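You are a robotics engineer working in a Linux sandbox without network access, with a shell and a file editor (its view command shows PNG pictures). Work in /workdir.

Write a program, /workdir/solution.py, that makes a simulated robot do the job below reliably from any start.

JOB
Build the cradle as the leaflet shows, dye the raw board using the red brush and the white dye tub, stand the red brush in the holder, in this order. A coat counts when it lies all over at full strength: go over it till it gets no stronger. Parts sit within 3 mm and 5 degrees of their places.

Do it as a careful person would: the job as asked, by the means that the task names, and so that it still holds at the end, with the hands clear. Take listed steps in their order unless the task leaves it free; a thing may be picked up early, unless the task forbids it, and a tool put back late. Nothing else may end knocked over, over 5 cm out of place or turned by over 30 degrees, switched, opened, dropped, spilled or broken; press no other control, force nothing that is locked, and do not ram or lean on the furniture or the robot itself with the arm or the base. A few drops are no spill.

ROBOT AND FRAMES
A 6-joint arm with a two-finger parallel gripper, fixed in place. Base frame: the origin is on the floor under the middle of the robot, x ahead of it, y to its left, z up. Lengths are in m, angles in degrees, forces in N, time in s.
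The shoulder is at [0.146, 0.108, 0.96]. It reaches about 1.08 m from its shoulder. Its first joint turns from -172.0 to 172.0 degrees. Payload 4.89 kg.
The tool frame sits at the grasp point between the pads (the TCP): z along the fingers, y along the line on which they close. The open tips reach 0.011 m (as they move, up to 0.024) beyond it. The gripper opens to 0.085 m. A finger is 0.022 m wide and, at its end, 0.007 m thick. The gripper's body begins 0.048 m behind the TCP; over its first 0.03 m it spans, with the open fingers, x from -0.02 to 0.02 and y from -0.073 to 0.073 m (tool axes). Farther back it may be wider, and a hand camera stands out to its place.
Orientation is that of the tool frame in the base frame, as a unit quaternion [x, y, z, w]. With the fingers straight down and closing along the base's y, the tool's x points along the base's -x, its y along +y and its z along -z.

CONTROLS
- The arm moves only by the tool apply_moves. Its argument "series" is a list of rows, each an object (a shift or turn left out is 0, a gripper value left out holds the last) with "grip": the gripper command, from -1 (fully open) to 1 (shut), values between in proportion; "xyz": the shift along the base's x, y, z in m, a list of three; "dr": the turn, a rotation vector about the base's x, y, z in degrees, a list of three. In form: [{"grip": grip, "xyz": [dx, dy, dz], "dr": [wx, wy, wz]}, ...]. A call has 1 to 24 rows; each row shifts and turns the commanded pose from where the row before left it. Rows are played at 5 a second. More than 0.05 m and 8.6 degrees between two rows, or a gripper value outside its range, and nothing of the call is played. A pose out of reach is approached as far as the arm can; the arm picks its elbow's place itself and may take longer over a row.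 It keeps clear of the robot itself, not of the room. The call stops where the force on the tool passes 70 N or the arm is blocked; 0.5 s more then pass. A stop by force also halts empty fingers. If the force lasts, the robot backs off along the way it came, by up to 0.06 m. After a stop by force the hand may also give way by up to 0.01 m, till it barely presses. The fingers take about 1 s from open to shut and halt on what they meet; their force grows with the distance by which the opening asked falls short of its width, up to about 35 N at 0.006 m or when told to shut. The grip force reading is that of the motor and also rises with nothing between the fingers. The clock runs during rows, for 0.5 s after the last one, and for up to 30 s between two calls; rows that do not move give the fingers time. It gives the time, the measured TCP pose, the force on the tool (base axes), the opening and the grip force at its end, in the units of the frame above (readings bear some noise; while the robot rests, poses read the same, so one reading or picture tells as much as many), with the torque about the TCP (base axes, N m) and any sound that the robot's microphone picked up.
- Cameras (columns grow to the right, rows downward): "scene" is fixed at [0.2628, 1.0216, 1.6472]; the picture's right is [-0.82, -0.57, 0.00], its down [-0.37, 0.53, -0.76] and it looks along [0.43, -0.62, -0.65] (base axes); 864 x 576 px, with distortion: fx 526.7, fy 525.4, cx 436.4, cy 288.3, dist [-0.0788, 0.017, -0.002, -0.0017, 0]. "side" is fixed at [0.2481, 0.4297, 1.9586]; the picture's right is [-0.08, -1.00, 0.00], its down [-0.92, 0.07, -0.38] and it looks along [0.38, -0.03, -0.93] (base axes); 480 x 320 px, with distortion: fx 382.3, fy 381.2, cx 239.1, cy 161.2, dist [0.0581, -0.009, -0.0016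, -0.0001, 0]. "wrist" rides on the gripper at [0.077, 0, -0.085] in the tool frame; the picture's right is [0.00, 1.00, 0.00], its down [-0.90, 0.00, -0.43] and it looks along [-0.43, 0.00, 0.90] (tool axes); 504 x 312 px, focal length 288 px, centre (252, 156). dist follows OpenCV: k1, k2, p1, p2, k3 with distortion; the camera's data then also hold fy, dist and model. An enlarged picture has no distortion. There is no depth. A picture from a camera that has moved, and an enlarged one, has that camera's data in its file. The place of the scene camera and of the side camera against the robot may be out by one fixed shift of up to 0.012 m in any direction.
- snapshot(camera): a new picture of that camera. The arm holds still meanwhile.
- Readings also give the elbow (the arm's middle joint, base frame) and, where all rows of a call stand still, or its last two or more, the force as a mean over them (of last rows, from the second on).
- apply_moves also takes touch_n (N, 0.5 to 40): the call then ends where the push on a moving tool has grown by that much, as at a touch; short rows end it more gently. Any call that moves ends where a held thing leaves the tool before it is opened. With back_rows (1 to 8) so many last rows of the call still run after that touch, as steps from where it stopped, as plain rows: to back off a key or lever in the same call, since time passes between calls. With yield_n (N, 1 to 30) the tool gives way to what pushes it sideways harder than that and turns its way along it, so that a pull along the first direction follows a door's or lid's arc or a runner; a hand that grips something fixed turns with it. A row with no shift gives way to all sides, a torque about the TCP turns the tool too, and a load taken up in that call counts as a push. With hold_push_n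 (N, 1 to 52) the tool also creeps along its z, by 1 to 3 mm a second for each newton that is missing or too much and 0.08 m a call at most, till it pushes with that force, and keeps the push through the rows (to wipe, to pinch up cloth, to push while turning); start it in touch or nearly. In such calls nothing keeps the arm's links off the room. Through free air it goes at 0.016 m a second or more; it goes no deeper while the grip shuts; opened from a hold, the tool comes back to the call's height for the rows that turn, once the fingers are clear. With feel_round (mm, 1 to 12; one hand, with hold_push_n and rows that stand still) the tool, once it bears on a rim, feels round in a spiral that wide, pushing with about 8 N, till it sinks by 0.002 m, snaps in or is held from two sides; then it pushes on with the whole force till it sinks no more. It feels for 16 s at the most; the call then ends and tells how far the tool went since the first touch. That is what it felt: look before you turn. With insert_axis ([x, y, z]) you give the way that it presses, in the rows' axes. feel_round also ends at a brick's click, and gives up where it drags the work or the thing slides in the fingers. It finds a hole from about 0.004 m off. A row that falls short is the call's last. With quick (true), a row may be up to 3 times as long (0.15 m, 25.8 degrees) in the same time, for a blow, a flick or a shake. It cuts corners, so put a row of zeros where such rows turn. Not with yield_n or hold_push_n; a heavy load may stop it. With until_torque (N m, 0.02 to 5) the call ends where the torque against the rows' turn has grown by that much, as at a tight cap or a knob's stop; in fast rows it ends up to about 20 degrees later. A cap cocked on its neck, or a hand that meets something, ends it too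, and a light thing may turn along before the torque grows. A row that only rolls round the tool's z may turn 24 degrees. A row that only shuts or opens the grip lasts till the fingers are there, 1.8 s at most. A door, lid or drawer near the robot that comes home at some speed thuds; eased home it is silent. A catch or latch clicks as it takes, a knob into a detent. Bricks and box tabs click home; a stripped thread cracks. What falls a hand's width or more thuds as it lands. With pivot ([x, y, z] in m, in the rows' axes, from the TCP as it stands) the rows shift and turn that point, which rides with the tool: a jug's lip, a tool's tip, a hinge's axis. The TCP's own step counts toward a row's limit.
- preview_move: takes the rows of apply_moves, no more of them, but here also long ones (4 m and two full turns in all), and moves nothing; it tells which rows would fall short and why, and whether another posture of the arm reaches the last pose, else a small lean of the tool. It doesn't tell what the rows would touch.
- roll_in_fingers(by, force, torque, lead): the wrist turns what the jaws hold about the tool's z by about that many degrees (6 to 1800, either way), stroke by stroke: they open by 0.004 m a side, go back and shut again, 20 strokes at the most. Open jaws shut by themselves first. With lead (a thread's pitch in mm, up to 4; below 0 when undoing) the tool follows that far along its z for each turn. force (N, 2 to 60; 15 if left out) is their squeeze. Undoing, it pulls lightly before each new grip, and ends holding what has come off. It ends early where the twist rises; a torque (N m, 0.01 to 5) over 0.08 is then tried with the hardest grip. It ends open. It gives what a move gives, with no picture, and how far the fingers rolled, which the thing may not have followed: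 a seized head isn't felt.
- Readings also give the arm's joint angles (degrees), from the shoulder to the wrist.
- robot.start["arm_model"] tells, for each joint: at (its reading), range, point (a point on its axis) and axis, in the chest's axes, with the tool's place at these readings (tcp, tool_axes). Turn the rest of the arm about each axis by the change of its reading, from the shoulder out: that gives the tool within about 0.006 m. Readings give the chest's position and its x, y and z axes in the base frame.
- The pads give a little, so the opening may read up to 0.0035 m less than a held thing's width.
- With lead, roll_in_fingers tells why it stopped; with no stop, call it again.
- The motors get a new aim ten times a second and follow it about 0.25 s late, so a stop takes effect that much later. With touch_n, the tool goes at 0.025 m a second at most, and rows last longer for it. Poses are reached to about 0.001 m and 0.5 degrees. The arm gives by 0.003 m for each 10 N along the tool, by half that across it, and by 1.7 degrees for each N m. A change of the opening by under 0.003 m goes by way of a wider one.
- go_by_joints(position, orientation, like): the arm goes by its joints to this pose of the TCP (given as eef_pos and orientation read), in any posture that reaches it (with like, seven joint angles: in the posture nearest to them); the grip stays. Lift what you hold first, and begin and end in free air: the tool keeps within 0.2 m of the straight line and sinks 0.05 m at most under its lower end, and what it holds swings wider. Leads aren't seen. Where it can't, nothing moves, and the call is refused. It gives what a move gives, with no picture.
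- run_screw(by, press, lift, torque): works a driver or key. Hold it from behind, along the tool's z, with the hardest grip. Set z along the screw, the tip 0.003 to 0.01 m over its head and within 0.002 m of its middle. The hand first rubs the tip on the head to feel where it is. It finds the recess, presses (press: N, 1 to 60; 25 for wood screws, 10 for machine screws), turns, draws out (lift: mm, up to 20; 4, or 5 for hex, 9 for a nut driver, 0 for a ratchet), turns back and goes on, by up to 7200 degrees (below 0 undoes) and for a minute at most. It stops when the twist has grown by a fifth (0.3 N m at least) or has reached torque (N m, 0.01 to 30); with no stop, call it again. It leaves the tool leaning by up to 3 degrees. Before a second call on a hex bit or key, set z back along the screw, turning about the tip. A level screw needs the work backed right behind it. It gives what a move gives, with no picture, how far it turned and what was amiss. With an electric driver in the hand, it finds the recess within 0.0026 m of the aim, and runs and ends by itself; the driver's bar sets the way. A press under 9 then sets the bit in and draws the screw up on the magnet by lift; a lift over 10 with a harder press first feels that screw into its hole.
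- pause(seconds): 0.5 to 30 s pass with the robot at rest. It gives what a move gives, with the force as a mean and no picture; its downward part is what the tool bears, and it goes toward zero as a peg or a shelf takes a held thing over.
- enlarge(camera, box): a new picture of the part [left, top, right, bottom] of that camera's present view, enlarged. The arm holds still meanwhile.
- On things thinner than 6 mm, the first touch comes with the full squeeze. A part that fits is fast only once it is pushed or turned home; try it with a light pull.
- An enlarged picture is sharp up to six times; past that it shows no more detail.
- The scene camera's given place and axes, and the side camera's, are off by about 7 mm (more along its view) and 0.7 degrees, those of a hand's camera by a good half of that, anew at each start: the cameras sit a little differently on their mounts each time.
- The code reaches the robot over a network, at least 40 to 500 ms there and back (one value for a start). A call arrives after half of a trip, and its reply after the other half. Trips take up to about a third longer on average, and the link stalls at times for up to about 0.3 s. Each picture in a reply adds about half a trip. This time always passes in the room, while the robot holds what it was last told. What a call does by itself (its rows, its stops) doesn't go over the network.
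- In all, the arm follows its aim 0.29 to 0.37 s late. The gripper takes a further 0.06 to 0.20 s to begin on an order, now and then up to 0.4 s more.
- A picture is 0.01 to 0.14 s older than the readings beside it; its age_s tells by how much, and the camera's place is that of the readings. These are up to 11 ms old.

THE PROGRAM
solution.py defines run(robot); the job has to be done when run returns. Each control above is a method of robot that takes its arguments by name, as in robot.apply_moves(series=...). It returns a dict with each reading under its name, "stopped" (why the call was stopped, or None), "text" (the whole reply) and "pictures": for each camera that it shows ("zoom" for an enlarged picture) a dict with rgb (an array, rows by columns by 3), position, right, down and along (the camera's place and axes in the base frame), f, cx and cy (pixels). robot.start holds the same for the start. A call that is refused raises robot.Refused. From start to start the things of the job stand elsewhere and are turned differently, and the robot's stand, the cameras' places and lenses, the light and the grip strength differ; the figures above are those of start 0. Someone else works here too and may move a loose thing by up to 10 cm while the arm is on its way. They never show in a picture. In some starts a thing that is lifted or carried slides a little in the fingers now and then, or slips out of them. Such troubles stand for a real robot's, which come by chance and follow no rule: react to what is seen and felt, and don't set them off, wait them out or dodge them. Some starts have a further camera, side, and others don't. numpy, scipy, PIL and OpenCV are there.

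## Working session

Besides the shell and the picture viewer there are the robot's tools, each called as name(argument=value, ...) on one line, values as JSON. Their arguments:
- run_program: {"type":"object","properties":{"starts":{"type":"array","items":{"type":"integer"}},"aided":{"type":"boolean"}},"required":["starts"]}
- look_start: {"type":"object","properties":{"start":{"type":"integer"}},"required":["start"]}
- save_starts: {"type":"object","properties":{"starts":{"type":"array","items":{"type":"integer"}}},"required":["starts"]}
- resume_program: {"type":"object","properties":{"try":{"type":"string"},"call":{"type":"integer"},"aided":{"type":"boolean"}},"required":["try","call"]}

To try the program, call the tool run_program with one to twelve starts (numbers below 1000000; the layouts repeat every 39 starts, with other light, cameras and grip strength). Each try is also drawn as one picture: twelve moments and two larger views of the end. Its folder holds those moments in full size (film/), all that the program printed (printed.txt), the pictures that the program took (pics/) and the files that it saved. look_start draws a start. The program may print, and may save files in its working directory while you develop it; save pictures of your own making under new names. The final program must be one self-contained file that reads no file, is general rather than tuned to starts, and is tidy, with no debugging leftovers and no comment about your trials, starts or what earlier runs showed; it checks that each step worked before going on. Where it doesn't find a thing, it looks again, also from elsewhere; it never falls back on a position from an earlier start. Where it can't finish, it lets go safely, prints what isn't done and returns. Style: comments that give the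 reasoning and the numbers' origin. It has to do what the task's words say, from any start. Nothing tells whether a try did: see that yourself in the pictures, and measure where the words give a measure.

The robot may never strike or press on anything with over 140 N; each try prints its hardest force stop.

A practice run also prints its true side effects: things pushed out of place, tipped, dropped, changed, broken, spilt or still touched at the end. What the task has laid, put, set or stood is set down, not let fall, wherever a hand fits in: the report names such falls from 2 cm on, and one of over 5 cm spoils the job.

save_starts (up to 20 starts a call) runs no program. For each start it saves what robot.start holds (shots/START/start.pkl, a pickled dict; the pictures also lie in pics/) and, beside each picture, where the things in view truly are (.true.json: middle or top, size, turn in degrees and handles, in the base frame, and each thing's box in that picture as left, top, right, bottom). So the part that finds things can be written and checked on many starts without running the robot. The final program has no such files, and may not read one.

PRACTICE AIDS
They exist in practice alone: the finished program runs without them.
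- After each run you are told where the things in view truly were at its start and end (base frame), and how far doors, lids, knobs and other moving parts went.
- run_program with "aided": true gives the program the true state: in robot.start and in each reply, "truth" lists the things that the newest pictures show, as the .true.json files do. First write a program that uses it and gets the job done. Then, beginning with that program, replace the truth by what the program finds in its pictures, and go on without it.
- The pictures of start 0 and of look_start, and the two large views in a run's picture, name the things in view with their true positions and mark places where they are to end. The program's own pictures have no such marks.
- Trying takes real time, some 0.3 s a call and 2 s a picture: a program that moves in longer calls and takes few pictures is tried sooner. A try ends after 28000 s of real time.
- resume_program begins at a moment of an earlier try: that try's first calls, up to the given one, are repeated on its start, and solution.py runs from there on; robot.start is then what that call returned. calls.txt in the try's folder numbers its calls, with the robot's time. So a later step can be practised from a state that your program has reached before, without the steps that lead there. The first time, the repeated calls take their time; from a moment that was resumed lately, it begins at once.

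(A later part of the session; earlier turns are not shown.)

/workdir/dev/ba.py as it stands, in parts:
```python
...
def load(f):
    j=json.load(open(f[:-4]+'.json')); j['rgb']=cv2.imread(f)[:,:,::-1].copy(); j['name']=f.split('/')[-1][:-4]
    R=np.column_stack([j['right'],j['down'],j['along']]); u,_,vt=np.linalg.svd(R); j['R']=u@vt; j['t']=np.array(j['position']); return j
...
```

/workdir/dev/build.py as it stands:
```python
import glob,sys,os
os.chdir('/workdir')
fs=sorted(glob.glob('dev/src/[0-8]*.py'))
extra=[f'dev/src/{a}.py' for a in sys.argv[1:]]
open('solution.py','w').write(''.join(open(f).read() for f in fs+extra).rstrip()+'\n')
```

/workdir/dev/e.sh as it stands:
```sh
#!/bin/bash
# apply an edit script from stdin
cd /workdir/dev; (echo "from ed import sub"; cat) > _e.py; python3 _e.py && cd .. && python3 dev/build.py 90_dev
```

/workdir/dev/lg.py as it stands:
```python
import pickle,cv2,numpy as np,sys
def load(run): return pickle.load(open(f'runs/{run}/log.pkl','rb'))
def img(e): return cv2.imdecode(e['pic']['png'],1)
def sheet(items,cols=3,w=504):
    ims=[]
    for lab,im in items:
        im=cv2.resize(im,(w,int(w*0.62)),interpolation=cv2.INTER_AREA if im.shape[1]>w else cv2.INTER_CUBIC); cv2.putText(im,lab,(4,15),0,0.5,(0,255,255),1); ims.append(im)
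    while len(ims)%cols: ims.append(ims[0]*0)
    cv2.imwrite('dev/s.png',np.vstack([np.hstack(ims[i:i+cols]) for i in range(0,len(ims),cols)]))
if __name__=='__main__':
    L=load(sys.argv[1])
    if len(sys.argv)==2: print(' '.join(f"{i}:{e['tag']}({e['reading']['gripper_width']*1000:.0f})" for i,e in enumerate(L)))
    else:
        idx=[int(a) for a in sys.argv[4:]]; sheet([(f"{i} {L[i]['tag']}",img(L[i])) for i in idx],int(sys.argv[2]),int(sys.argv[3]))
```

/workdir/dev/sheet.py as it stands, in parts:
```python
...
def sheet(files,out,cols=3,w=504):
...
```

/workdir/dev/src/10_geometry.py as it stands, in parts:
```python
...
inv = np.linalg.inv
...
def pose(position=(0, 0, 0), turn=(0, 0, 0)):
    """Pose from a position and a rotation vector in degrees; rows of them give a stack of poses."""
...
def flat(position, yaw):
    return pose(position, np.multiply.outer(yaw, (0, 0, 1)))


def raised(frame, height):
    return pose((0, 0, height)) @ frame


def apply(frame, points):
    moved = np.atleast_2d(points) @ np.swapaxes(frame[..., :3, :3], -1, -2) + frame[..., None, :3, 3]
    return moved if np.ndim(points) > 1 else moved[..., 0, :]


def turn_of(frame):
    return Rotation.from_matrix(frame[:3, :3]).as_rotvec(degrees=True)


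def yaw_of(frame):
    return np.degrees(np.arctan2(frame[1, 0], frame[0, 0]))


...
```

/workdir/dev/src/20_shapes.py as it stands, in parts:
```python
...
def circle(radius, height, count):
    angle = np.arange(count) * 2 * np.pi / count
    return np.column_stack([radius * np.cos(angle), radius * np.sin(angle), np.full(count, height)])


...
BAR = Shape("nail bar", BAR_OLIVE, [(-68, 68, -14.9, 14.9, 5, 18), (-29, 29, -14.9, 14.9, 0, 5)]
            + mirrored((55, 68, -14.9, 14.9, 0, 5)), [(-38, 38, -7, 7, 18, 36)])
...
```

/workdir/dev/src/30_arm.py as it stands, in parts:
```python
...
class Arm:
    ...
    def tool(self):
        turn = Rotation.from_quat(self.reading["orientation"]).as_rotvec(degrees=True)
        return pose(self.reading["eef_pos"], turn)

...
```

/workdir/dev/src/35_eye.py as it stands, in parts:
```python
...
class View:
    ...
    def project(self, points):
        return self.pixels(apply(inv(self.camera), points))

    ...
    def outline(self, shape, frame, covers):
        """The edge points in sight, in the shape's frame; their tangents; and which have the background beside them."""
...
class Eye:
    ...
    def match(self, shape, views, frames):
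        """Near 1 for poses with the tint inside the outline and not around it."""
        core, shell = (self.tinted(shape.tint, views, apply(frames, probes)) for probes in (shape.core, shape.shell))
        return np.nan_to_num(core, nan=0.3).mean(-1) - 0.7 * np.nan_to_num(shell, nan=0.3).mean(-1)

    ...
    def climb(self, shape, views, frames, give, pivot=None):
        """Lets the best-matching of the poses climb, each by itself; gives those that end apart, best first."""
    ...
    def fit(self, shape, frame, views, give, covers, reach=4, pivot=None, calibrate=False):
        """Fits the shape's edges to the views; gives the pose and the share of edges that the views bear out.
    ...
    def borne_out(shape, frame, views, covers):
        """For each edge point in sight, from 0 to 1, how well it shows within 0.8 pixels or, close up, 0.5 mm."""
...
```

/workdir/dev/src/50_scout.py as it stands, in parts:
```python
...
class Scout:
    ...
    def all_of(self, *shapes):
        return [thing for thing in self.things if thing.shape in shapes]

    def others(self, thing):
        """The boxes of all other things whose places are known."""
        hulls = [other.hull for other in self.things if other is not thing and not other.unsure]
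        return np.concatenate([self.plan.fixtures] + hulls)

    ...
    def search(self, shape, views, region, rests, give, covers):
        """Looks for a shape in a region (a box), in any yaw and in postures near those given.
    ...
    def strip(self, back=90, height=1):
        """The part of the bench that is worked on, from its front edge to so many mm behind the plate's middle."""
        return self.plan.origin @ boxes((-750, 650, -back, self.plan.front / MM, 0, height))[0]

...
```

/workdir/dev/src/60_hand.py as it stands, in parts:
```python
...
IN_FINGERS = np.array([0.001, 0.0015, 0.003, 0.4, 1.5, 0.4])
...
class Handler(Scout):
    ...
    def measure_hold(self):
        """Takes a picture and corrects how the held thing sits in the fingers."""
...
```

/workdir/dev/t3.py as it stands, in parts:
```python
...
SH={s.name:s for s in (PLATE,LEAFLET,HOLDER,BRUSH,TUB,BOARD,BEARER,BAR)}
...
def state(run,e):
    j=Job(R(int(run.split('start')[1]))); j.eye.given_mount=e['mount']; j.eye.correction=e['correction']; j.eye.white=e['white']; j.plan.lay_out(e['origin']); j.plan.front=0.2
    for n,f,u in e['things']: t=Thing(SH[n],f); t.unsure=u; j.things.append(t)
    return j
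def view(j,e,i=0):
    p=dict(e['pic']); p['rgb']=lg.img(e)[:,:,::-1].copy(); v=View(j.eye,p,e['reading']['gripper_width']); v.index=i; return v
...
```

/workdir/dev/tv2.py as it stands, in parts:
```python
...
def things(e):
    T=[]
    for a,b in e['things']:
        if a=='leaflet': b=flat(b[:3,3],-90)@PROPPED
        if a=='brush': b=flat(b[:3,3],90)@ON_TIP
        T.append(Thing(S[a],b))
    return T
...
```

```bash
cd /workdir && cat dev/t12.py | head -50; cat > dev/t33.py <<'EOF'
import sys; sys.path[:0]=['.','dev']
from t3 import *
run='041_start120'; L=lg.load(run); items=[]
def draw(v,sh,f,cov,im,col):
    for p in v.project(apply(f,v.outline(sh,f,cov)[0])): cv2.circle(im,tuple(np.round(p*2+0.5).astype(int)),1,col,-1)
for i in (25,26,27):
    e=L[i]; j=state(run,e); v=view(j,e); j.arm.reading=e['reading']; tool=j.arm.tool
    f=tool@inv(e['held'][1]); part=min(j.all_of(BAR),key=lambda t:np.linalg.norm(t.place-L[i-1]['reading']['eef_pos'])); cov=j.others(part)
    c=min([x for x in e['truth'] if x['name']=='short nail bar'],key=lambda x:np.linalg.norm(x['centre']-f[:3,3])); print(c, apply(f,(0,0,.018)), tool[:3,3])
    g=pose(np.array(c['centre'])-apply(f,(0,0,.018))+(0,0.001,-0.0009))@f
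    pivot=flat(tool[:3, 3], yaw_of(tool @ flat((0, 0, 0), 90)) - 90)
    h,b=j.eye.fit(BAR,g,[v],IN_FINGERS,cov,10,pivot); print(b,j.eye.borne_out(BAR,h,[v],cov).sum(),j.eye.match(BAR,[v],h),j.eye.match(BAR,[v],f),(h-g)[:3,3],turn_of(h@inv(f)))
    im=cv2.resize(lg.img(e),None,fx=2,fy=2); draw(v,BAR,f,cov,im,(0,0,255)); draw(v,BAR,h,cov,im,(0,255,0)); items.append((str(i),im))
lg.sheet(items,2,900)
EOF
python3 dev/t33.py
```

```text
# what would the planner do with the lost brush of a log (its pose hunted anew)?
import sys; sys.path[:0]=['.','dev']
from t3 import *
from solution import _truth_of
def show(g,F): return 'none' if g.frame is None else f"c{g.cost:.1f} w{g.width*1000:.0f} roll{g.roll} at {(g.frame[:3,3]*1000).round()} z {(F@g.frame)[:3,2].round(2)}"
for run,i in eval(sys.argv[1]):
    L=lg.load(run); j=state(run,L[i]); V=[view(j,L[k],k) for k in(i,i+1,i+2)]; T=[x for k in(i,i+1,i+2) for x in L[k]['truth']]
    cam=V[1].camera; c=cam[:3,3]+cam[:3,2]*(0.83-cam[2,3])/cam[2,2]; b=j.all_of(BRUSH)[0]; t0=time.time()
    sc,f=j.hunt(b,V,pose(c)@boxes((-200,200,-200,200,-30,130))[0])
    print(run,i,round(float(sc),2),None if f is None else _truth_of(Thing(BRUSH,f),T,0)+f' up {f[2,:3].round(2)}',f'{time.time()-t0:.0f}s',flush=True)
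    if f is None: continue
    b.frame,b.unsure=f,False; goals=[j.all_of(HOLDER)[0].frame@t@IN_HOLDER for t in(np.eye(4),HALF_TURN)]; t0=time.time()
    W=j.plan.ways_to_take(b,f); g=min((j.plan.best_for(b,W,[G]) for G in goals),key=lambda g:g.cost); print('   ways',len(W),W and show(W[0],f),'| direct',show(g,f),f'{time.time()-t0:.0f}s',flush=True)
    if g.cost>7 and W:
        g,s=j.plan.by_way_of(b,W,goals); print('   staged',show(g,f),None if s is None else ((apply(inv(j.plan.origin),s[:3,3])*1000).round(),s[2,:3].round(1),round(yaw_of(s))),f'{time.time()-t0:.0f}s',flush=True)
{'name': 'short nail bar', 'centre': [0.62, -0.135, 0.84], 'size': [0.03, 0.136, 0.036], 'yaw': -6.0, 'tilt': 0, 'foot_top_z': [0.822, 0.858]} [ 0.62041885 -0.13367139  0.83924405] [ 0.6184 -0.1519  0.8469]
0.9916404786603418 32.72413579579128 0.6601135705859673 0.6835538081778668 [ 0.00058167 -0.00024495  0.00070406] [ 0.0308542  -0.00057678 -0.02239436]
{'name': 'short nail bar', 'centre': [0.756, 0.337, 0.846], 'size': [0.03, 0.136, 0.036], 'yaw': -90.0, 'tilt': 2, 'foot_top_z': [0.826, 0.867]} [0.75633323 0.33664625 0.85978097] [0.7384 0.3369 0.8669]
0.9498387025902313 34.194193293248325 0.611313006953736 0.5114528724350005 [-0.00012091  0.0003663  -0.00031633] [ 0.02268927  0.46224683 -0.23073184]
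{'name': 'short nail bar', 'centre': [0.75, 0.335, 0.847], 'size': [0.03, 0.136, 0.036], 'yaw': -90.0, 'tilt': 10, 'foot_top_z': [0.818, 0.876]} [0.75008558 0.33478356 0.85760112] [0.7323 0.3349 0.8655]
0.8827880672171268 31.780370419816563 0.628636054628688 0.5447796969470919 [0.00292018 0.00010688 0.00474443] [-0.04392752 -3.23599923  0.47173417]
```

View /workdir/dev/s.png

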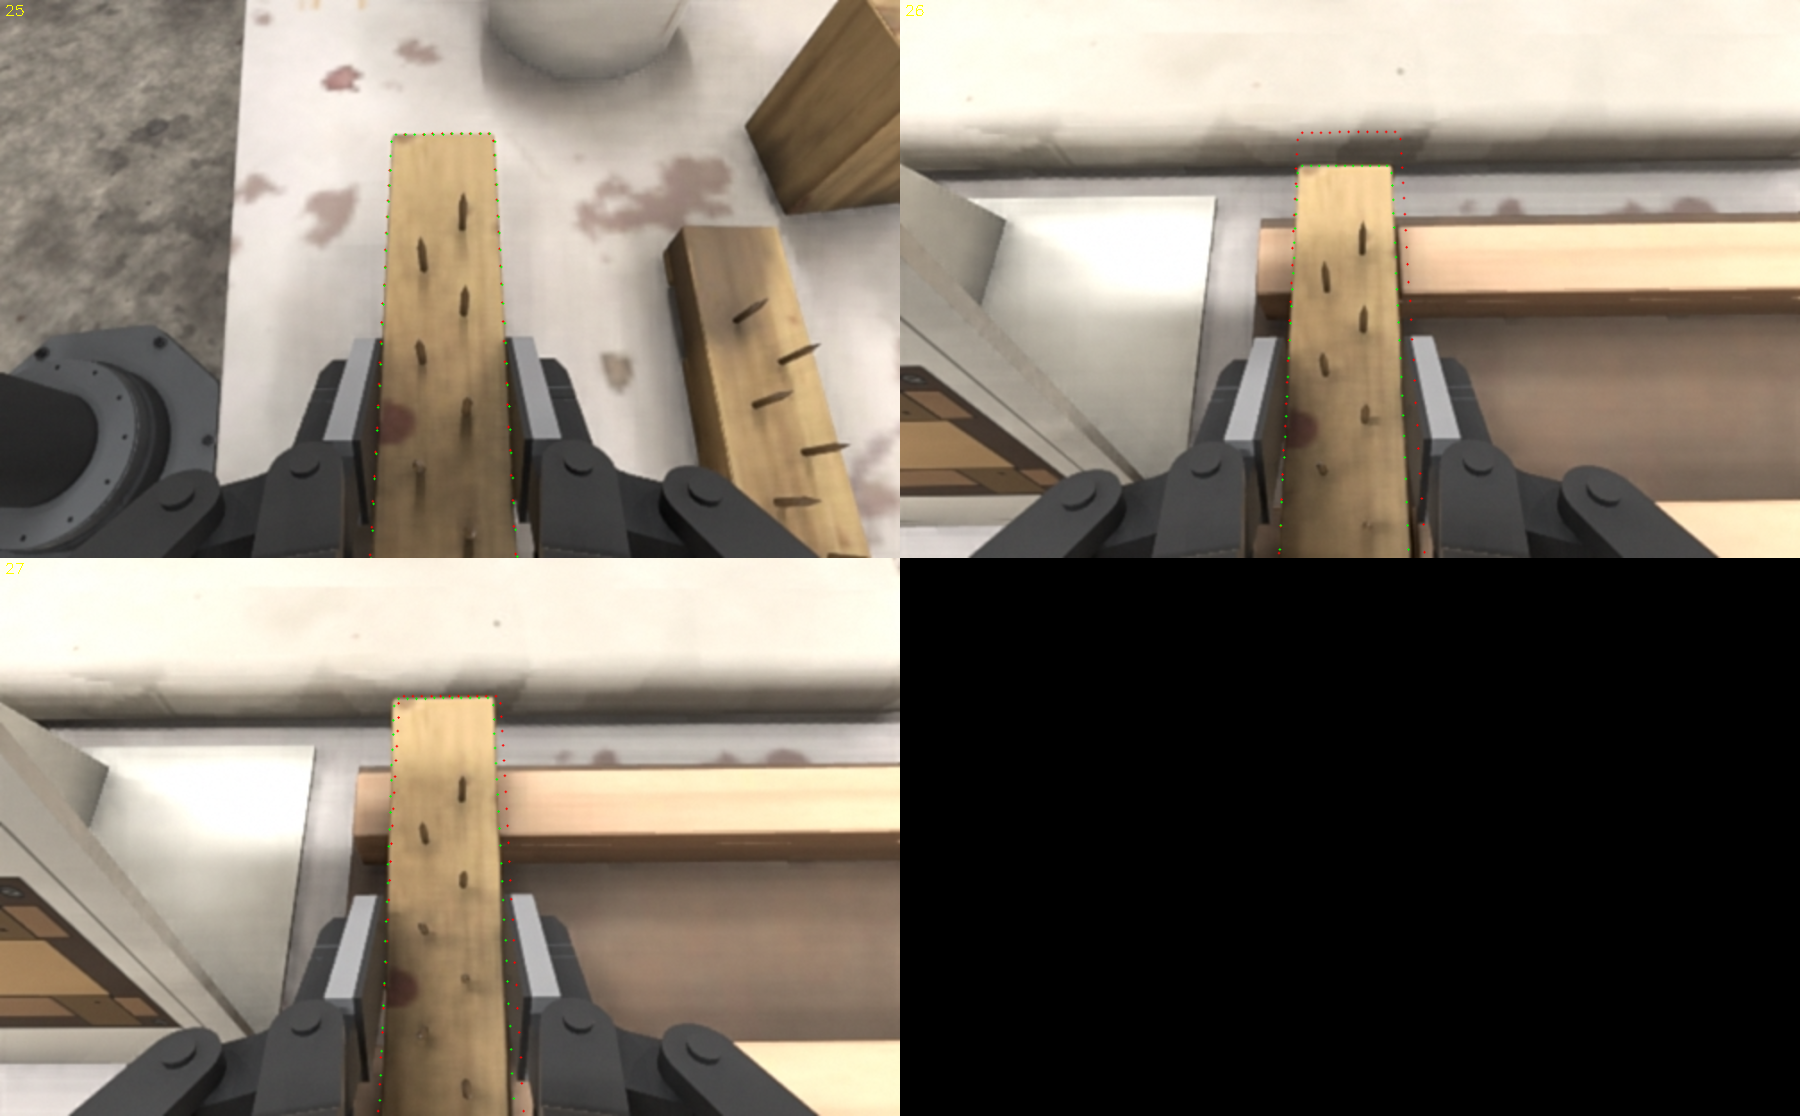

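```bash
cd /workdir && cp -r dev/src dev/src_bak_041 && cat > dev/t34.py <<'EOF'
# replay of all hold measurements
import sys,glob; sys.path[:0]=['.','dev']
from t3 import *
import io,contextlib
rows={}; t0=time.time()
for p in sorted(glob.glob('runs/*/log.pkl')):
    run=p.split('/')[1]
    if int(run[:3])<20 or int(run.split('start')[1])%39>24: continue
    L=lg.load(run)
    for i,e in enumerate(L):
        if e['tag']!='measure_hold' or not e['truth']: continue
        j=state(run,e); v=view(j,e); j.arm.reading=e['reading']; tool=j.arm.tool; sh=SH[e['held'][0]]
        k=max(k for k in range(i) if L[k]['tag']=='take') if any(x['tag']=='take' for x in L[:i]) else None
        if k is None: continue
        idx=min((n for n,t in enumerate(L[k]['things']) if t[0]==sh.name),key=lambda n:np.linalg.norm(L[k]['things'][n][1][:2,3]-L[k]['reading']['eef_pos'][:2]))
        j.held=j.things[idx]; j.grasp=e['held'][1]; j.held.frame=tool@inv(j.grasp); j.look=lambda:v
        out=io.StringIO()
        try:
            with contextlib.redirect_stdout(out): j.measure_hold()
        except Trouble: out.write('TROUBLE')
        rows[run,i]=out.getvalue().strip()
pickle.dump(rows,open(f'dev/holds_{sys.argv[1]}.pkl','wb')); print(len(rows),time.time()-t0)
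EOF
python3 dev/t34.py old
dev/e.sh <<'EOF'
sub('35','''        These are some multiples of `roam` away or, as long edges fit all along their line, slid by up to `slide`.
        """''','''        These are some multiples of `roam` away, above all downward, or, as long edges fit all along their line,
        slid by up to `slide`.
        """''')
sub('35','''        if fits[0][1] > 0.74:''','''        if fits[0][1] > shape.enough + 0.35:''')
sub('35','''        for starts in (near, slid):
            for start in self.climb(shape, views, starts, roam, pivot)[:4]:
                moved, borne = self.fit(shape, start, views, give, covers, reach, pivot)
                # To count it has to be clearly better, and not just have its missing edges out of sight.
                if self.borne_out(shape, moved, views, covers).sum() > shown + 4:
                    fits.append((moved, borne - 0.1))
''','''        starts = [start for poses in (near, slid) for start in self.climb(shape, views, poses, roam, pivot)[:4]]
        for start in starts + [raised(frame, -times * roam[2]) for times in (2, 4, 6) if roam[2]]:
            moved, borne = self.fit(shape, start, views, give, covers, reach, pivot)
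            # To count it has to be clearly better, and not just have its missing edges out of sight.
            if self.borne_out(shape, moved, views, covers).sum() > shown + 4:
                fits.append((moved, borne - 0.1))
''')
EOF
python3 dev/t34.py new
cat > dev/t35.py <<'EOF'
import pickle,re,sys,numpy as np
A,B=[pickle.load(open(f'/workdir/dev/holds_{a}.pkl','rb')) for a in sys.argv[1:3]]
def err(s):
    m=re.search(r'err \[(.*?)\]',s); return np.linalg.norm(np.array(m.group(1).split(),float)-(0.5,1.2,-0.9)) if m else 99
for k in A:
    a,b=err(A[k]),err(B[k])
    if max(a,b)>4: print(k,re.sub(r'moved \[.*?\] \[.*?\]|hold #0','',A[k]),'' if abs(a-b)<0.5 else '\n        -> '+re.sub(r'moved \[.*?\] \[.*?\]|hold #0','',B[k]))
print([np.percentile([err(s) for s in X.values()],(50,90,99)).round(2) for X in(A,B)])
EOF
python3 dev/t35.py old new
```

```text
Traceback (most recent call last):
  File "/workdir/dev/t34.py", line 19, in <module>
    with contextlib.redirect_stdout(out): j.measure_hold()
                                          ~~~~~~~~~~~~~~^^
  File "/workdir/solution.py", line 1749, in wrapped
    if after: after(self,r,b,*a,**k)
              ~~~~~^^^^^^^^^^^^^^^^^
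  File "/workdir/solution.py", line 1764, in <lambda>
    _wrap(Handler,'measure_hold',before=lambda s:s.grasp.copy(),after=lambda s,r,b:print(f"   hold #{r.index} q{_Q[0]:.2f} moved {((b@inv(s.grasp))[:3,3]*1000).round(1)} {turn_of(b@inv(s.grasp)).round(1)}",_err(s.held)))
                                                                                                                                                                                                              ~~~~^^^^^^^^
  File "/workdir/solution.py", line 1733, in _err
    def _err(t): return f"{t.shape.name} {_truth_of(t,LOG[-1]['truth'] or [],0)}"
                                                      ~~~^^^^
IndexError: list index out of range
Traceback (most recent call last):
  File "/workdir/dev/t34.py", line 19, in <module>
    with contextlib.redirect_stdout(out): j.measure_hold()
                                          ~~~~~~~~~~~~~~^^
  File "/workdir/solution.py", line 1750, in wrapped
    if after: after(self,r,b,*a,**k)
              ~~~~~^^^^^^^^^^^^^^^^^
  File "/workdir/solution.py", line 1765, in <lambda>
    _wrap(Handler,'measure_hold',before=lambda s:s.grasp.copy(),after=lambda s,r,b:print(f"   hold #{r.index} q{_Q[0]:.2f} moved {((b@inv(s.grasp))[:3,3]*1000).round(1)} {turn_of(b@inv(s.grasp)).round(1)}",_err(s.held)))
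                                                                                                                                                                                                              ~~~~^^^^^^^^
  File "/workdir/solution.py", line 1734, in _err
    def _err(t): return f"{t.shape.name} {_truth_of(t,LOG[-1]['truth'] or [],0)}"
                                                      ~~~^^^^
IndexError: list index out of range
Traceback (most recent call last):
  File "/workdir/dev/t35.py", line 2, in <module>
    A,B=[pickle.load(open(f'/workdir/dev/holds_{a}.pkl','rb')) for a in sys.argv[1:3]]
                     ~~~~^^^^^^^^^^^^^^^^^^^^^^^^^^^^^^^^^^^^
FileNotFoundError: [Errno 2] No such file or directory: '/workdir/dev/holds_old.pkl'
```

```bash
cd /workdir && sed -i 's/        out=io.StringIO()/        out=io.StringIO(); S.LOG[:]=[e]/' dev/t34.py
export OMP_NUM_THREADS=1 OPENBLAS_NUM_THREADS=1
mkdir -p /tmp/old && cat dev/src_bak_041/[0-8]*.py dev/src_bak_041/90_dev.py > /tmp/old/solution.py && ln -sfn /workdir/dev /tmp/old/dev && ln -sfn /workdir/runs /tmp/old/runs && ln -sfn /workdir/shots /tmp/old/shots
(cd /tmp/old && timeout 560 python3 dev/t34.py old) & timeout 560 python3 dev/t34.py new; wait; python3 dev/t35.py old new
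```

```text
1802 104.07292652130127
1802 133.6599633693695
('020_start6', 11)  q0.85  bearer err [-1.3 -1.4  1.8] yaw -0.1 tilt 0/1 
('020_start6', 93)  q0.67  bearer err [ 0.6 -1.9 -0.2] yaw -37.6 tilt 90/90 
        ->  q0.88  bearer err [  0.6  -2.1 -18.2] yaw -26.0 tilt 90/90
('020_start6', 95)  q1.00  bearer err [-0.6 12.9  1.7] yaw 0.3 tilt 1/177 
('020_start6', 96)  q1.00  bearer err [ 0.1 13.3  2.4] yaw -0.2 tilt 0/178 
('020_start6', 97)  q1.00  bearer err [ 0.3 13.4  2.2] yaw -0.1 tilt 0/178 
('020_start6', 98)  q1.00  bearer err [-0.1 13.1  1.8] yaw -0.1 tilt 0/178 
('020_start6', 99)  q1.00  bearer err [ 0.  13.3  2.3] yaw -0.1 tilt 0/178 
('020_start6', 100)  q1.00  bearer err [ 0.4 12.8  2.2] yaw -0.1 tilt 0/178 
('020_start6', 101)  q1.00  bearer err [-0.2 13.   2.3] yaw 0.4 tilt 0/178 
('020_start6', 102)  q1.00  bearer err [-0.2 13.5  2.2] yaw 0.2 tilt 0/178 
('020_start6', 103)  q1.00  bearer err [ 0.1 12.9  2.3] yaw -0.2 tilt 0/178 
('020_start8', 43)  q0.78  bearer err [-0.3  3.  -5.5] yaw -0.3 tilt 179/0 
('020_start8', 44)  q0.77  bearer err [ 0.9  9.4 -5.2] yaw 14.0 tilt 91/79 
('020_start8', 63)  q0.80  bearer err [-0.1 -2.5 -2.3] yaw -18.1 tilt 90/90 
('020_start8', 76)  q0.72  bearer err [ 1.3  7.3 -8. ] yaw -0.8 tilt 83/102 
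('020_start8', 77)  q0.73  bearer err [  0.8   8.7 -46.5] yaw -2.5 tilt 85/96 
('020_start8', 78)  q0.74  bearer err [  0.5   8.4 -48.6] yaw -2.9 tilt 85/96 
('020_start8', 79)  q0.74  bearer err [  0.5   8.3 -47.9] yaw -1.9 tilt 86/96 
('021_start4', 10)  q0.63  bearer err [ -3.4 -62.4  -2.5] yaw 0.0 
('021_start4', 11)  q0.81  bearer err [  0.2 -39.9 -24.5] yaw 0.2 tilt 28/28 
('021_start5', 39)  q0.64  nail bar err [-1.5 -2.   3.7] yaw -0.6 tilt 2/4 
('021_start5', 41)  q0.89  nail bar err [-2.3 -0.1  2.1] yaw 0.0 
('021_start5', 97)  q0.93  nail bar err [-2.1  0.   1.9] yaw -0.5 
('021_start6', 51)  q0.37  red brush err [ -1.  -28.9  30.9] tilt 40/45 
('021_start6', 52)  q0.83  red brush err [-3.2 -0.  10.5] tilt 1/1 
('021_start6', 53)  q0.83  red brush err [-3.  -0.1 10.2] tilt 1/1 
('021_start6', 54)  q0.82  red brush err [-3.4 -0.7 10.4] tilt 1/2 
('021_start6', 55)  q0.84  red brush err [-3.8 -0.2 10.5] tilt 1/2 
('021_start6', 56)  q0.78  red brush err [-3.7 -0.2  9.8] tilt 1/1 
('021_start6', 57)  q0.82  red brush err [-3.8 -0.1  9.7] tilt 1/1 
('021_start6', 58)  q0.87  red brush err [-3.  -0.   9.4] tilt 1/2 
('021_start6', 59)  q0.86  red brush err [-3.5 -0.7  9.1] tilt 2/3 
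('021_start6', 60)  q0.88  red brush err [-3.6 -0.7  8.8] tilt 0/1 
('021_start6', 61)  q0.85  red brush err [-4.3 -0.9  9.4] tilt 1/2 
('021_start6', 62)  q0.83  red brush err [-4.3 -0.7  8.9] tilt 0/1 
('021_start6', 64)  q0.76  red brush err [-3.7 -0.7  7.1] tilt 1/2 
('021_start6', 65)  q0.77  red brush err [-3.2 -0.7  8.2] tilt 1/2 
('021_start6', 66)  q0.80  red brush err [-3.2 -1.3  7.6] tilt 0/1 
('021_start6', 67)  q0.79  red brush err [-3.1 -1.4  7. ] tilt 1/2 
('021_start6', 68)  q0.80  red brush err [-3.5 -0.6  7.4] tilt 1/2 
('021_start6', 69)  q0.80  red brush err [-2.6 -0.7  6.2] tilt 1/2 
('021_start6', 70)  q0.82  red brush err [-3.2 -0.4  6. ] tilt 1/1 
('021_start6', 71)  q0.80  red brush err [-2.3 -1.8  5.6] tilt 1/2 
('021_start7', 36)  q0.94  board err [-0.8 -4.8  0.2] yaw -0.4 
('022_start10', 35)  q0.88  board err [-0.7  6.3 -1.4] yaw 0.5 
        ->  q0.88  board err [-0.7  2.  -1.4] yaw 0.4
('023_start17', 72)  q0.84  nail bar err [-3.   1.6  2. ] yaw 0.1 tilt 2/3 
('023_start20', 57)  q0.94  bearer err [-1.1 -2.6  1.6] yaw -0.0 tilt 110/109 
('023_start20', 58)  q0.94  bearer err [-3.2  0.8  1.7] yaw 2.4 tilt 90/90 
('024_start21', 10)  q0.84  bearer err [ 1.2 -2.9  2.6] yaw -0.2 tilt 1/1 
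        ->  q0.89  bearer err [ 1.2 -3.8  2.5] yaw -0.2 tilt 1/1
('024_start21', 11)  q0.96  bearer err [ 1.3 -3.3  2. ] yaw -0.3 tilt 1/1 
('024_start21', 12)  q0.94  bearer err [ 1.6 -4.   1.9] yaw 0.0 
('024_start21', 16)  q0.85  bearer err [ 1.7 -4.4  1.3] yaw -0.5 tilt 1/1 
('024_start21', 17)  q0.97  bearer err [ 1.7 -4.   2.9] yaw 0.1 tilt 1/1 
('024_start21', 18)  q0.95  bearer err [ 1.4 -4.6  1.7] yaw -0.1 
('024_start21', 22)  q0.84  bearer err [ 1.2 -4.7  1.7] yaw 0.1 tilt 1/1 
('024_start21', 23)  q0.95  bearer err [ 1.7 -4.3  2.2] yaw 0.1 
('024_start21', 24)  q0.95  bearer err [ 1.7 -4.6  2.3] yaw 0.0 tilt 1/1 
('024_start21', 30)  q0.76  bearer err [ 1.8 -1.3  2.3] yaw 0.3 
        ->  q0.87  bearer err [ 1.8 -3.6  2. ] yaw 0.3
('024_start21', 36)  q0.96  bearer err [ 0.7 -3.8  2.4] yaw 0.5 
('024_start21', 37)  q0.92  bearer err [ 1.6 -4.   1.9] yaw -0.1 tilt 1/1 
('024_start21', 41)  q0.87  bearer err [ 1.7 -3.7  2.2] yaw 0.1 
('024_start21', 42)  q0.95  bearer err [ 0.9 -4.   2.4] yaw 0.1 
('024_start21', 46)  q0.84  bearer err [ 1.4 -3.8  1.4] yaw -0.1 
('024_start21', 47)  q0.94  bearer err [ 1.2 -4.7  2.5] yaw -0.0 
('024_start21', 51)  q0.75  bearer err [ 1.5 -1.8  1.5] yaw -0.0 
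        ->  q0.86  bearer err [ 1.5 -3.7  1.4] yaw -0.0
('024_start21', 52)  q0.95  bearer err [ 0.9 -4.3  3. ] yaw 0.1 tilt 1/1 
('024_start21', 53)  q0.95  bearer err [ 1.7 -4.4  2.2] yaw -0.1 
('024_start21', 64)  q0.96  bearer err [1.2 3.1 3.1] yaw 0.1 
('024_start21', 71)  q0.93  bearer err [ 1.5 -3.3  2.3] yaw 0.1 
('024_start21', 72)  q0.97  bearer err [ 1.  -3.6  3.7] yaw -0.0 tilt 0/1 
('024_start21', 73)  q0.97  bearer err [ 1.2 -4.   2.7] yaw -0.0 tilt 0/1 
('024_start22', 28)  q0.65  nail bar err [-7.4 -0.9 -1.1] yaw 0.2 tilt 0/8 
        ->  q0.73  nail bar err [-2.8 -0.5 -5.3] yaw 0.1 tilt 1/8
('024_start22', 82)  q0.82  red brush err [-0.6 -2.3  0.7] tilt 2/1 
('024_start23', 20)  q0.79  nail bar err [-2.8 -0.8  0.6] yaw 0.0 
('024_start4', 43)  q0.71  red brush err [-3.2  0.6  4.9] tilt 0/1 
        ->  q0.73  red brush err [-1.9  0.5  3.1] tilt 0/1
('024_start4', 44)  q0.78  red brush err [-0.1  0.7  5.2] tilt 1/1 
('025_start21', 51)  q0.81  red brush err [-0.6 -0.4 12.7] 
('025_start21', 52)  q0.86  red brush err [-0.5  0.2  3.1] tilt 1/1 
('025_start23', 83)  q0.48  red brush err [ 1.9 89.2 80.5] tilt 64/110 
('025_start23', 84) TROUBLE 
('025_start23', 85)  q0.38  red brush err [ 32.1 149.9 154.4] tilt 1/90 
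('025_start7', 69)  q0.35  red brush err [ 0.3  7.4 19.5] tilt 94/90 
('026_start17', 98)  q0.73  red brush err [-1.1 -4.2 -0.4] tilt 1/5 
('026_start20', 61)  q0.52  red brush err [ 3.7 -1.6 -5.7] tilt 2/3 
        ->  q0.69  red brush err [  1.5  -0.9 -10.4] tilt 3/3
('026_start20', 62)  q0.73  red brush err [-1.1 -0.1 -7.5] tilt 4/1 
('026_start20', 71)  q0.75  red brush err [-0.1 -1.2  3.1] tilt 66/66 
('026_start20', 72)  q0.75  red brush err [-2.4 -1.3  0.5] tilt 1/1 
('026_start20', 74)  q0.78  red brush err [-2.8 -1.3  0.2] tilt 0/1 
('026_start20', 85)  q0.79  red brush err [-3.3 -1.4  1.6] tilt 1/1 
('026_start23', 31)  q0.42  red brush err [-1.   1.1 -1.5] tilt 90/91 
        ->  q0.51  red brush err [-2.5  2.5 -5.6] tilt 88/91
('026_start3', 72)  q0.87  red brush err [ 1.4 -1.6  1.9] tilt 68/70 
('026_start3', 79)  q0.74  red brush err [-3.7  1.3 26.8] tilt 2/3 
('027_start12', 39)  q0.92  bearer err [-2.3  2.8  1.8] yaw 58.8 tilt 90/90 
('030_start3', 23)  q0.78  red brush err [ 1.7  0.3 -4.8] tilt 88/90 
('030_start3', 38)  q0.76  red brush err [ 2.8 -1.5 -4.8] tilt 89/90 
('030_start3', 39)  q0.74  red brush err [ 2.5 -1.5 -4.2] tilt 90/92 
('032_start80', 15)  q0.58  bearer err [  5.5 -88.8   0.9] yaw -0.3 tilt 0/1 
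('032_start80', 16)  q0.60  bearer err [ -1.8 -87.4   0.7] yaw -0.1 tilt 0/1 
('032_start80', 17)  q0.57  bearer err [ -0.8 -86.4   0.2] yaw 0.4 
('032_start83', 27)  q0.85  nail bar err [-3.5  1.2  1.2] yaw -0.1 tilt 2/2 
('032_start91', 21)  q0.71  nail bar err [0.1 0.5 8.1] yaw -0.1 tilt 0/7 
('032_start92', 54)  q0.89  red brush err [ 4.3 -1.1 -2. ] tilt 2/2 
('041_start120', 26)  q0.58  nail bar err [-0.  -0.4 12.6] yaw -0.4 tilt 1/2 
        ->  q0.85  nail bar err [ 0.4  1.4 -2. ] yaw -0.5 tilt 0/2
('041_start120', 27)  q0.76  nail bar err [0.8 1.  8. ] yaw 0.5 tilt 1/10 
        ->  q0.81  nail bar err [0.8 1.2 2.2] yaw 0.5 tilt 6/10
('041_start178', 56)  q0.76  red brush err [ 0.7 -1.3  2.5] tilt 90/89 
('041_start178', 57)  q0.70  red brush err [-0.5 -2.   3. ] tilt 89/90 
('041_start249', 13)  q0.90  bearer err [ 0.3 -0.2 -4.8] yaw -0.1 tilt 1/1 
[array([ 1.93,  3.24, 12.55]), array([ 1.93,  3.23, 12.55])]
```

```bash
cd /workdir && sed -n 11,45p runs/032_start80/printed.txt | cut -c1-150; grep -n -B6 -A10 "hold #21" runs/032_start91/printed.txt | cut -c1-150; python3 dev/lg.py 032_start80 3 504 13 14 15 16 17 18
```

```text
take bearer t=28.5 cost 0.5 roll 0 w 0.024 at [-1.  0. 28.] z [ 0.   -0.09 -1.  ]
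   sight #8/1 q0.89 bearer err [-1.  -0.7  0.3] yaw -0.2
   sight #9/1 q0.80 bearer err [-0.9 -0.3  0.3] yaw -0.3
   hold #10 q0.97 moved [-0.7 -1.1  0.6] [-0.  -0.3  0. ] bearer err [-1.5  0.   0.9] yaw -0.1
   hold #11 q0.94 moved [-0.2 -0.  -0.4] [0.  0.5 0.1] bearer err [-1.1  0.4  0.5] yaw 0.1
   pressed left 0.1 off [0.2 0.3] F [-0.8  -0.77  4.41]
   seat True left 0.1 F [-0.8  -0.77  4.41]
   sight #12/1 q0.95 bearer err [-1.   0.3  0.3] yaw -0.2
take bearer t=90.7 cost 0.9 roll 0 w 0.024 at [-1.  0. 28.] z [ 0.01 -0.09 -1.  ]
   sight #13/1 q0.90 bearer err [-1.2 -0.4  0.3] yaw -0.3
   sight #14/1 q0.77 bearer err [-1.4 -0.3  0.3] yaw -0.3
   hold #15 q0.58 moved [-0.7 -1.5  0.3] [-0.   0.5 -0.1] bearer err [  5.5 -88.8   0.9] yaw -0.3 tilt 0/1
   hold #16 q0.60 moved [-1.2 -0.  -0. ] [-0.   0.1 -0.1] bearer err [ -1.8 -87.4   0.7] yaw -0.1 tilt 0/1
   pressed left 12.9 off [0.2 0.3] F [0.74 1.97 5.54]
   felt False at [-2.9 -3.1  0.1] in 61s F [ 1.1 -0.5  3. ]
   seat False left 13.0 F [ 1.1 -0.5  3. ]
   hold #17 q0.57 moved [-1.6  0.6 -0.3] [-0.   1.   0.3] bearer err [ -0.8 -86.4   0.2] yaw 0.4
   pressed left 12.8 off [0.6 0.6] F [-2.26  0.22  5.37]
   felt False at [-2.6 -3.1 -0.1] in 62s F [1.8 0.  2.2]
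   seat False left 12.7 F [1.8 0.  2.2]
Setback: the bearer would not go into its place
   pressed left -0.7 off [ 0.1 -0.3] F [-0.67  1.13  2.72]
find_again bearer [0.764 0.52  0.8  ] # 18
   found q0.88 [0.762 0.434 0.8  ] bearer err [-1.2  0.6  0.3] yaw -0.2
take bearer t=299.4 cost 0.5 roll 0 w 0.024 at [-1.  0. 28.] z [-0.   -0.09 -1.  ]
   sight #21/1 q0.85 bearer err [-1.2  0.1  0.3] yaw -0.2
   sight #22/1 q0.79 bearer err [-1.2  0.3  0.3] yaw -0.2
   hold #23 q0.94 moved [-1.  -1.3  0.7] [-0.   0.2  0.1] bearer err [-0.8  0.5  0.7] yaw -0.1 tilt 0/1
   hold #24 q0.93 moved [ 0.1  0.  -1.1] [-0.   0.2 -0. ] bearer err [-1.2  0.7  0.3] yaw -0.1 tilt 1/1
   pressed left -0.9 off [-0.3  0.5] F [-0.48 -0.1   4.66]
   seat True left -0.9 F [-0.48 -0.1   4.66]
   sight #25/1 q0.95 bearer err [-1.2 -0.6  0.3] yaw -0.1
take nail bar t=360.8 cost 3.4 roll 0 w 0.030 at [-20.   0.  28.] z [-0.17 -0.55 -0.82]
   sight #26/1 q0.97 nail bar err [-0.8 -0.   0.3] yaw -0.3
   sight #27/1 q0.95 nail bar err [-0.5  0.5  0.3] yaw -0.3
25-   seat True left 0.3 F [-0.18  0.94  3.05]
26-   sight #17/1 q0.95 bearer err [1.2 0.7 0.2] yaw -0.0
27-take nail bar t=193.3 cost 4.2 roll 0 w 0.030 at [-23.   0.  26.] z [-0.3   0.7  -0.64]
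28-   sight #18/1 q0.98 nail bar err [0.9 0.4 0.2] yaw 0.0
29-   sight #19/1 q0.96 nail bar err [ 1.2 -0.2  0.2] yaw -0.1
30-   hold #20 q0.88 moved [-0.  -1.  -0.4] [-0.   0.1  0.1] nail bar err [ 0.9 -0.4  0.3] yaw -0.0
31:   hold #21 q0.71 moved [ 0.5  0.7 -1.9] [ 0.   0.2 -0. ] nail bar err [0.1 0.5 8.1] yaw -0.1 tilt 0/7
32-   pressed left 6.7 off [-0.  -0.1] F [ 0.14 -0.06  6.12]
33-   felt False at [-1.8 -0.2  0. ] in 82s F [8.6 3.7 2.3]
34-   seat False left 6.7 F [8.6 3.7 2.3]
35-   hold #22 q0.83 moved [-0.1  0.6 -6.2] [ 0.1 -0.8 -0.2] nail bar err [ 0.5 -0.2  1.1] yaw 0.3 tilt 1/1
36-   pressed left 0.1 off [0.1 0.2] F [ 0.24 -0.56  5.93]
37-   seat True left 0.1 F [ 0.24 -0.56  5.93]
38-   sight #23/1 q0.88 nail bar err [1.  0.2 0.2] yaw 0.5
39-take nail bar t=369.8 cost 0.9 roll 0 w 0.030 at [ 4.  0. 28.] z [-0.02 -0.26 -0.97]
40-   sight #24/1 q0.95 nail bar err [1.1 0.8 0.2] yaw 0.2
41-   sight #25/1 q0.94 nail bar err [0.9 0.7 0.2] yaw 0.3
```

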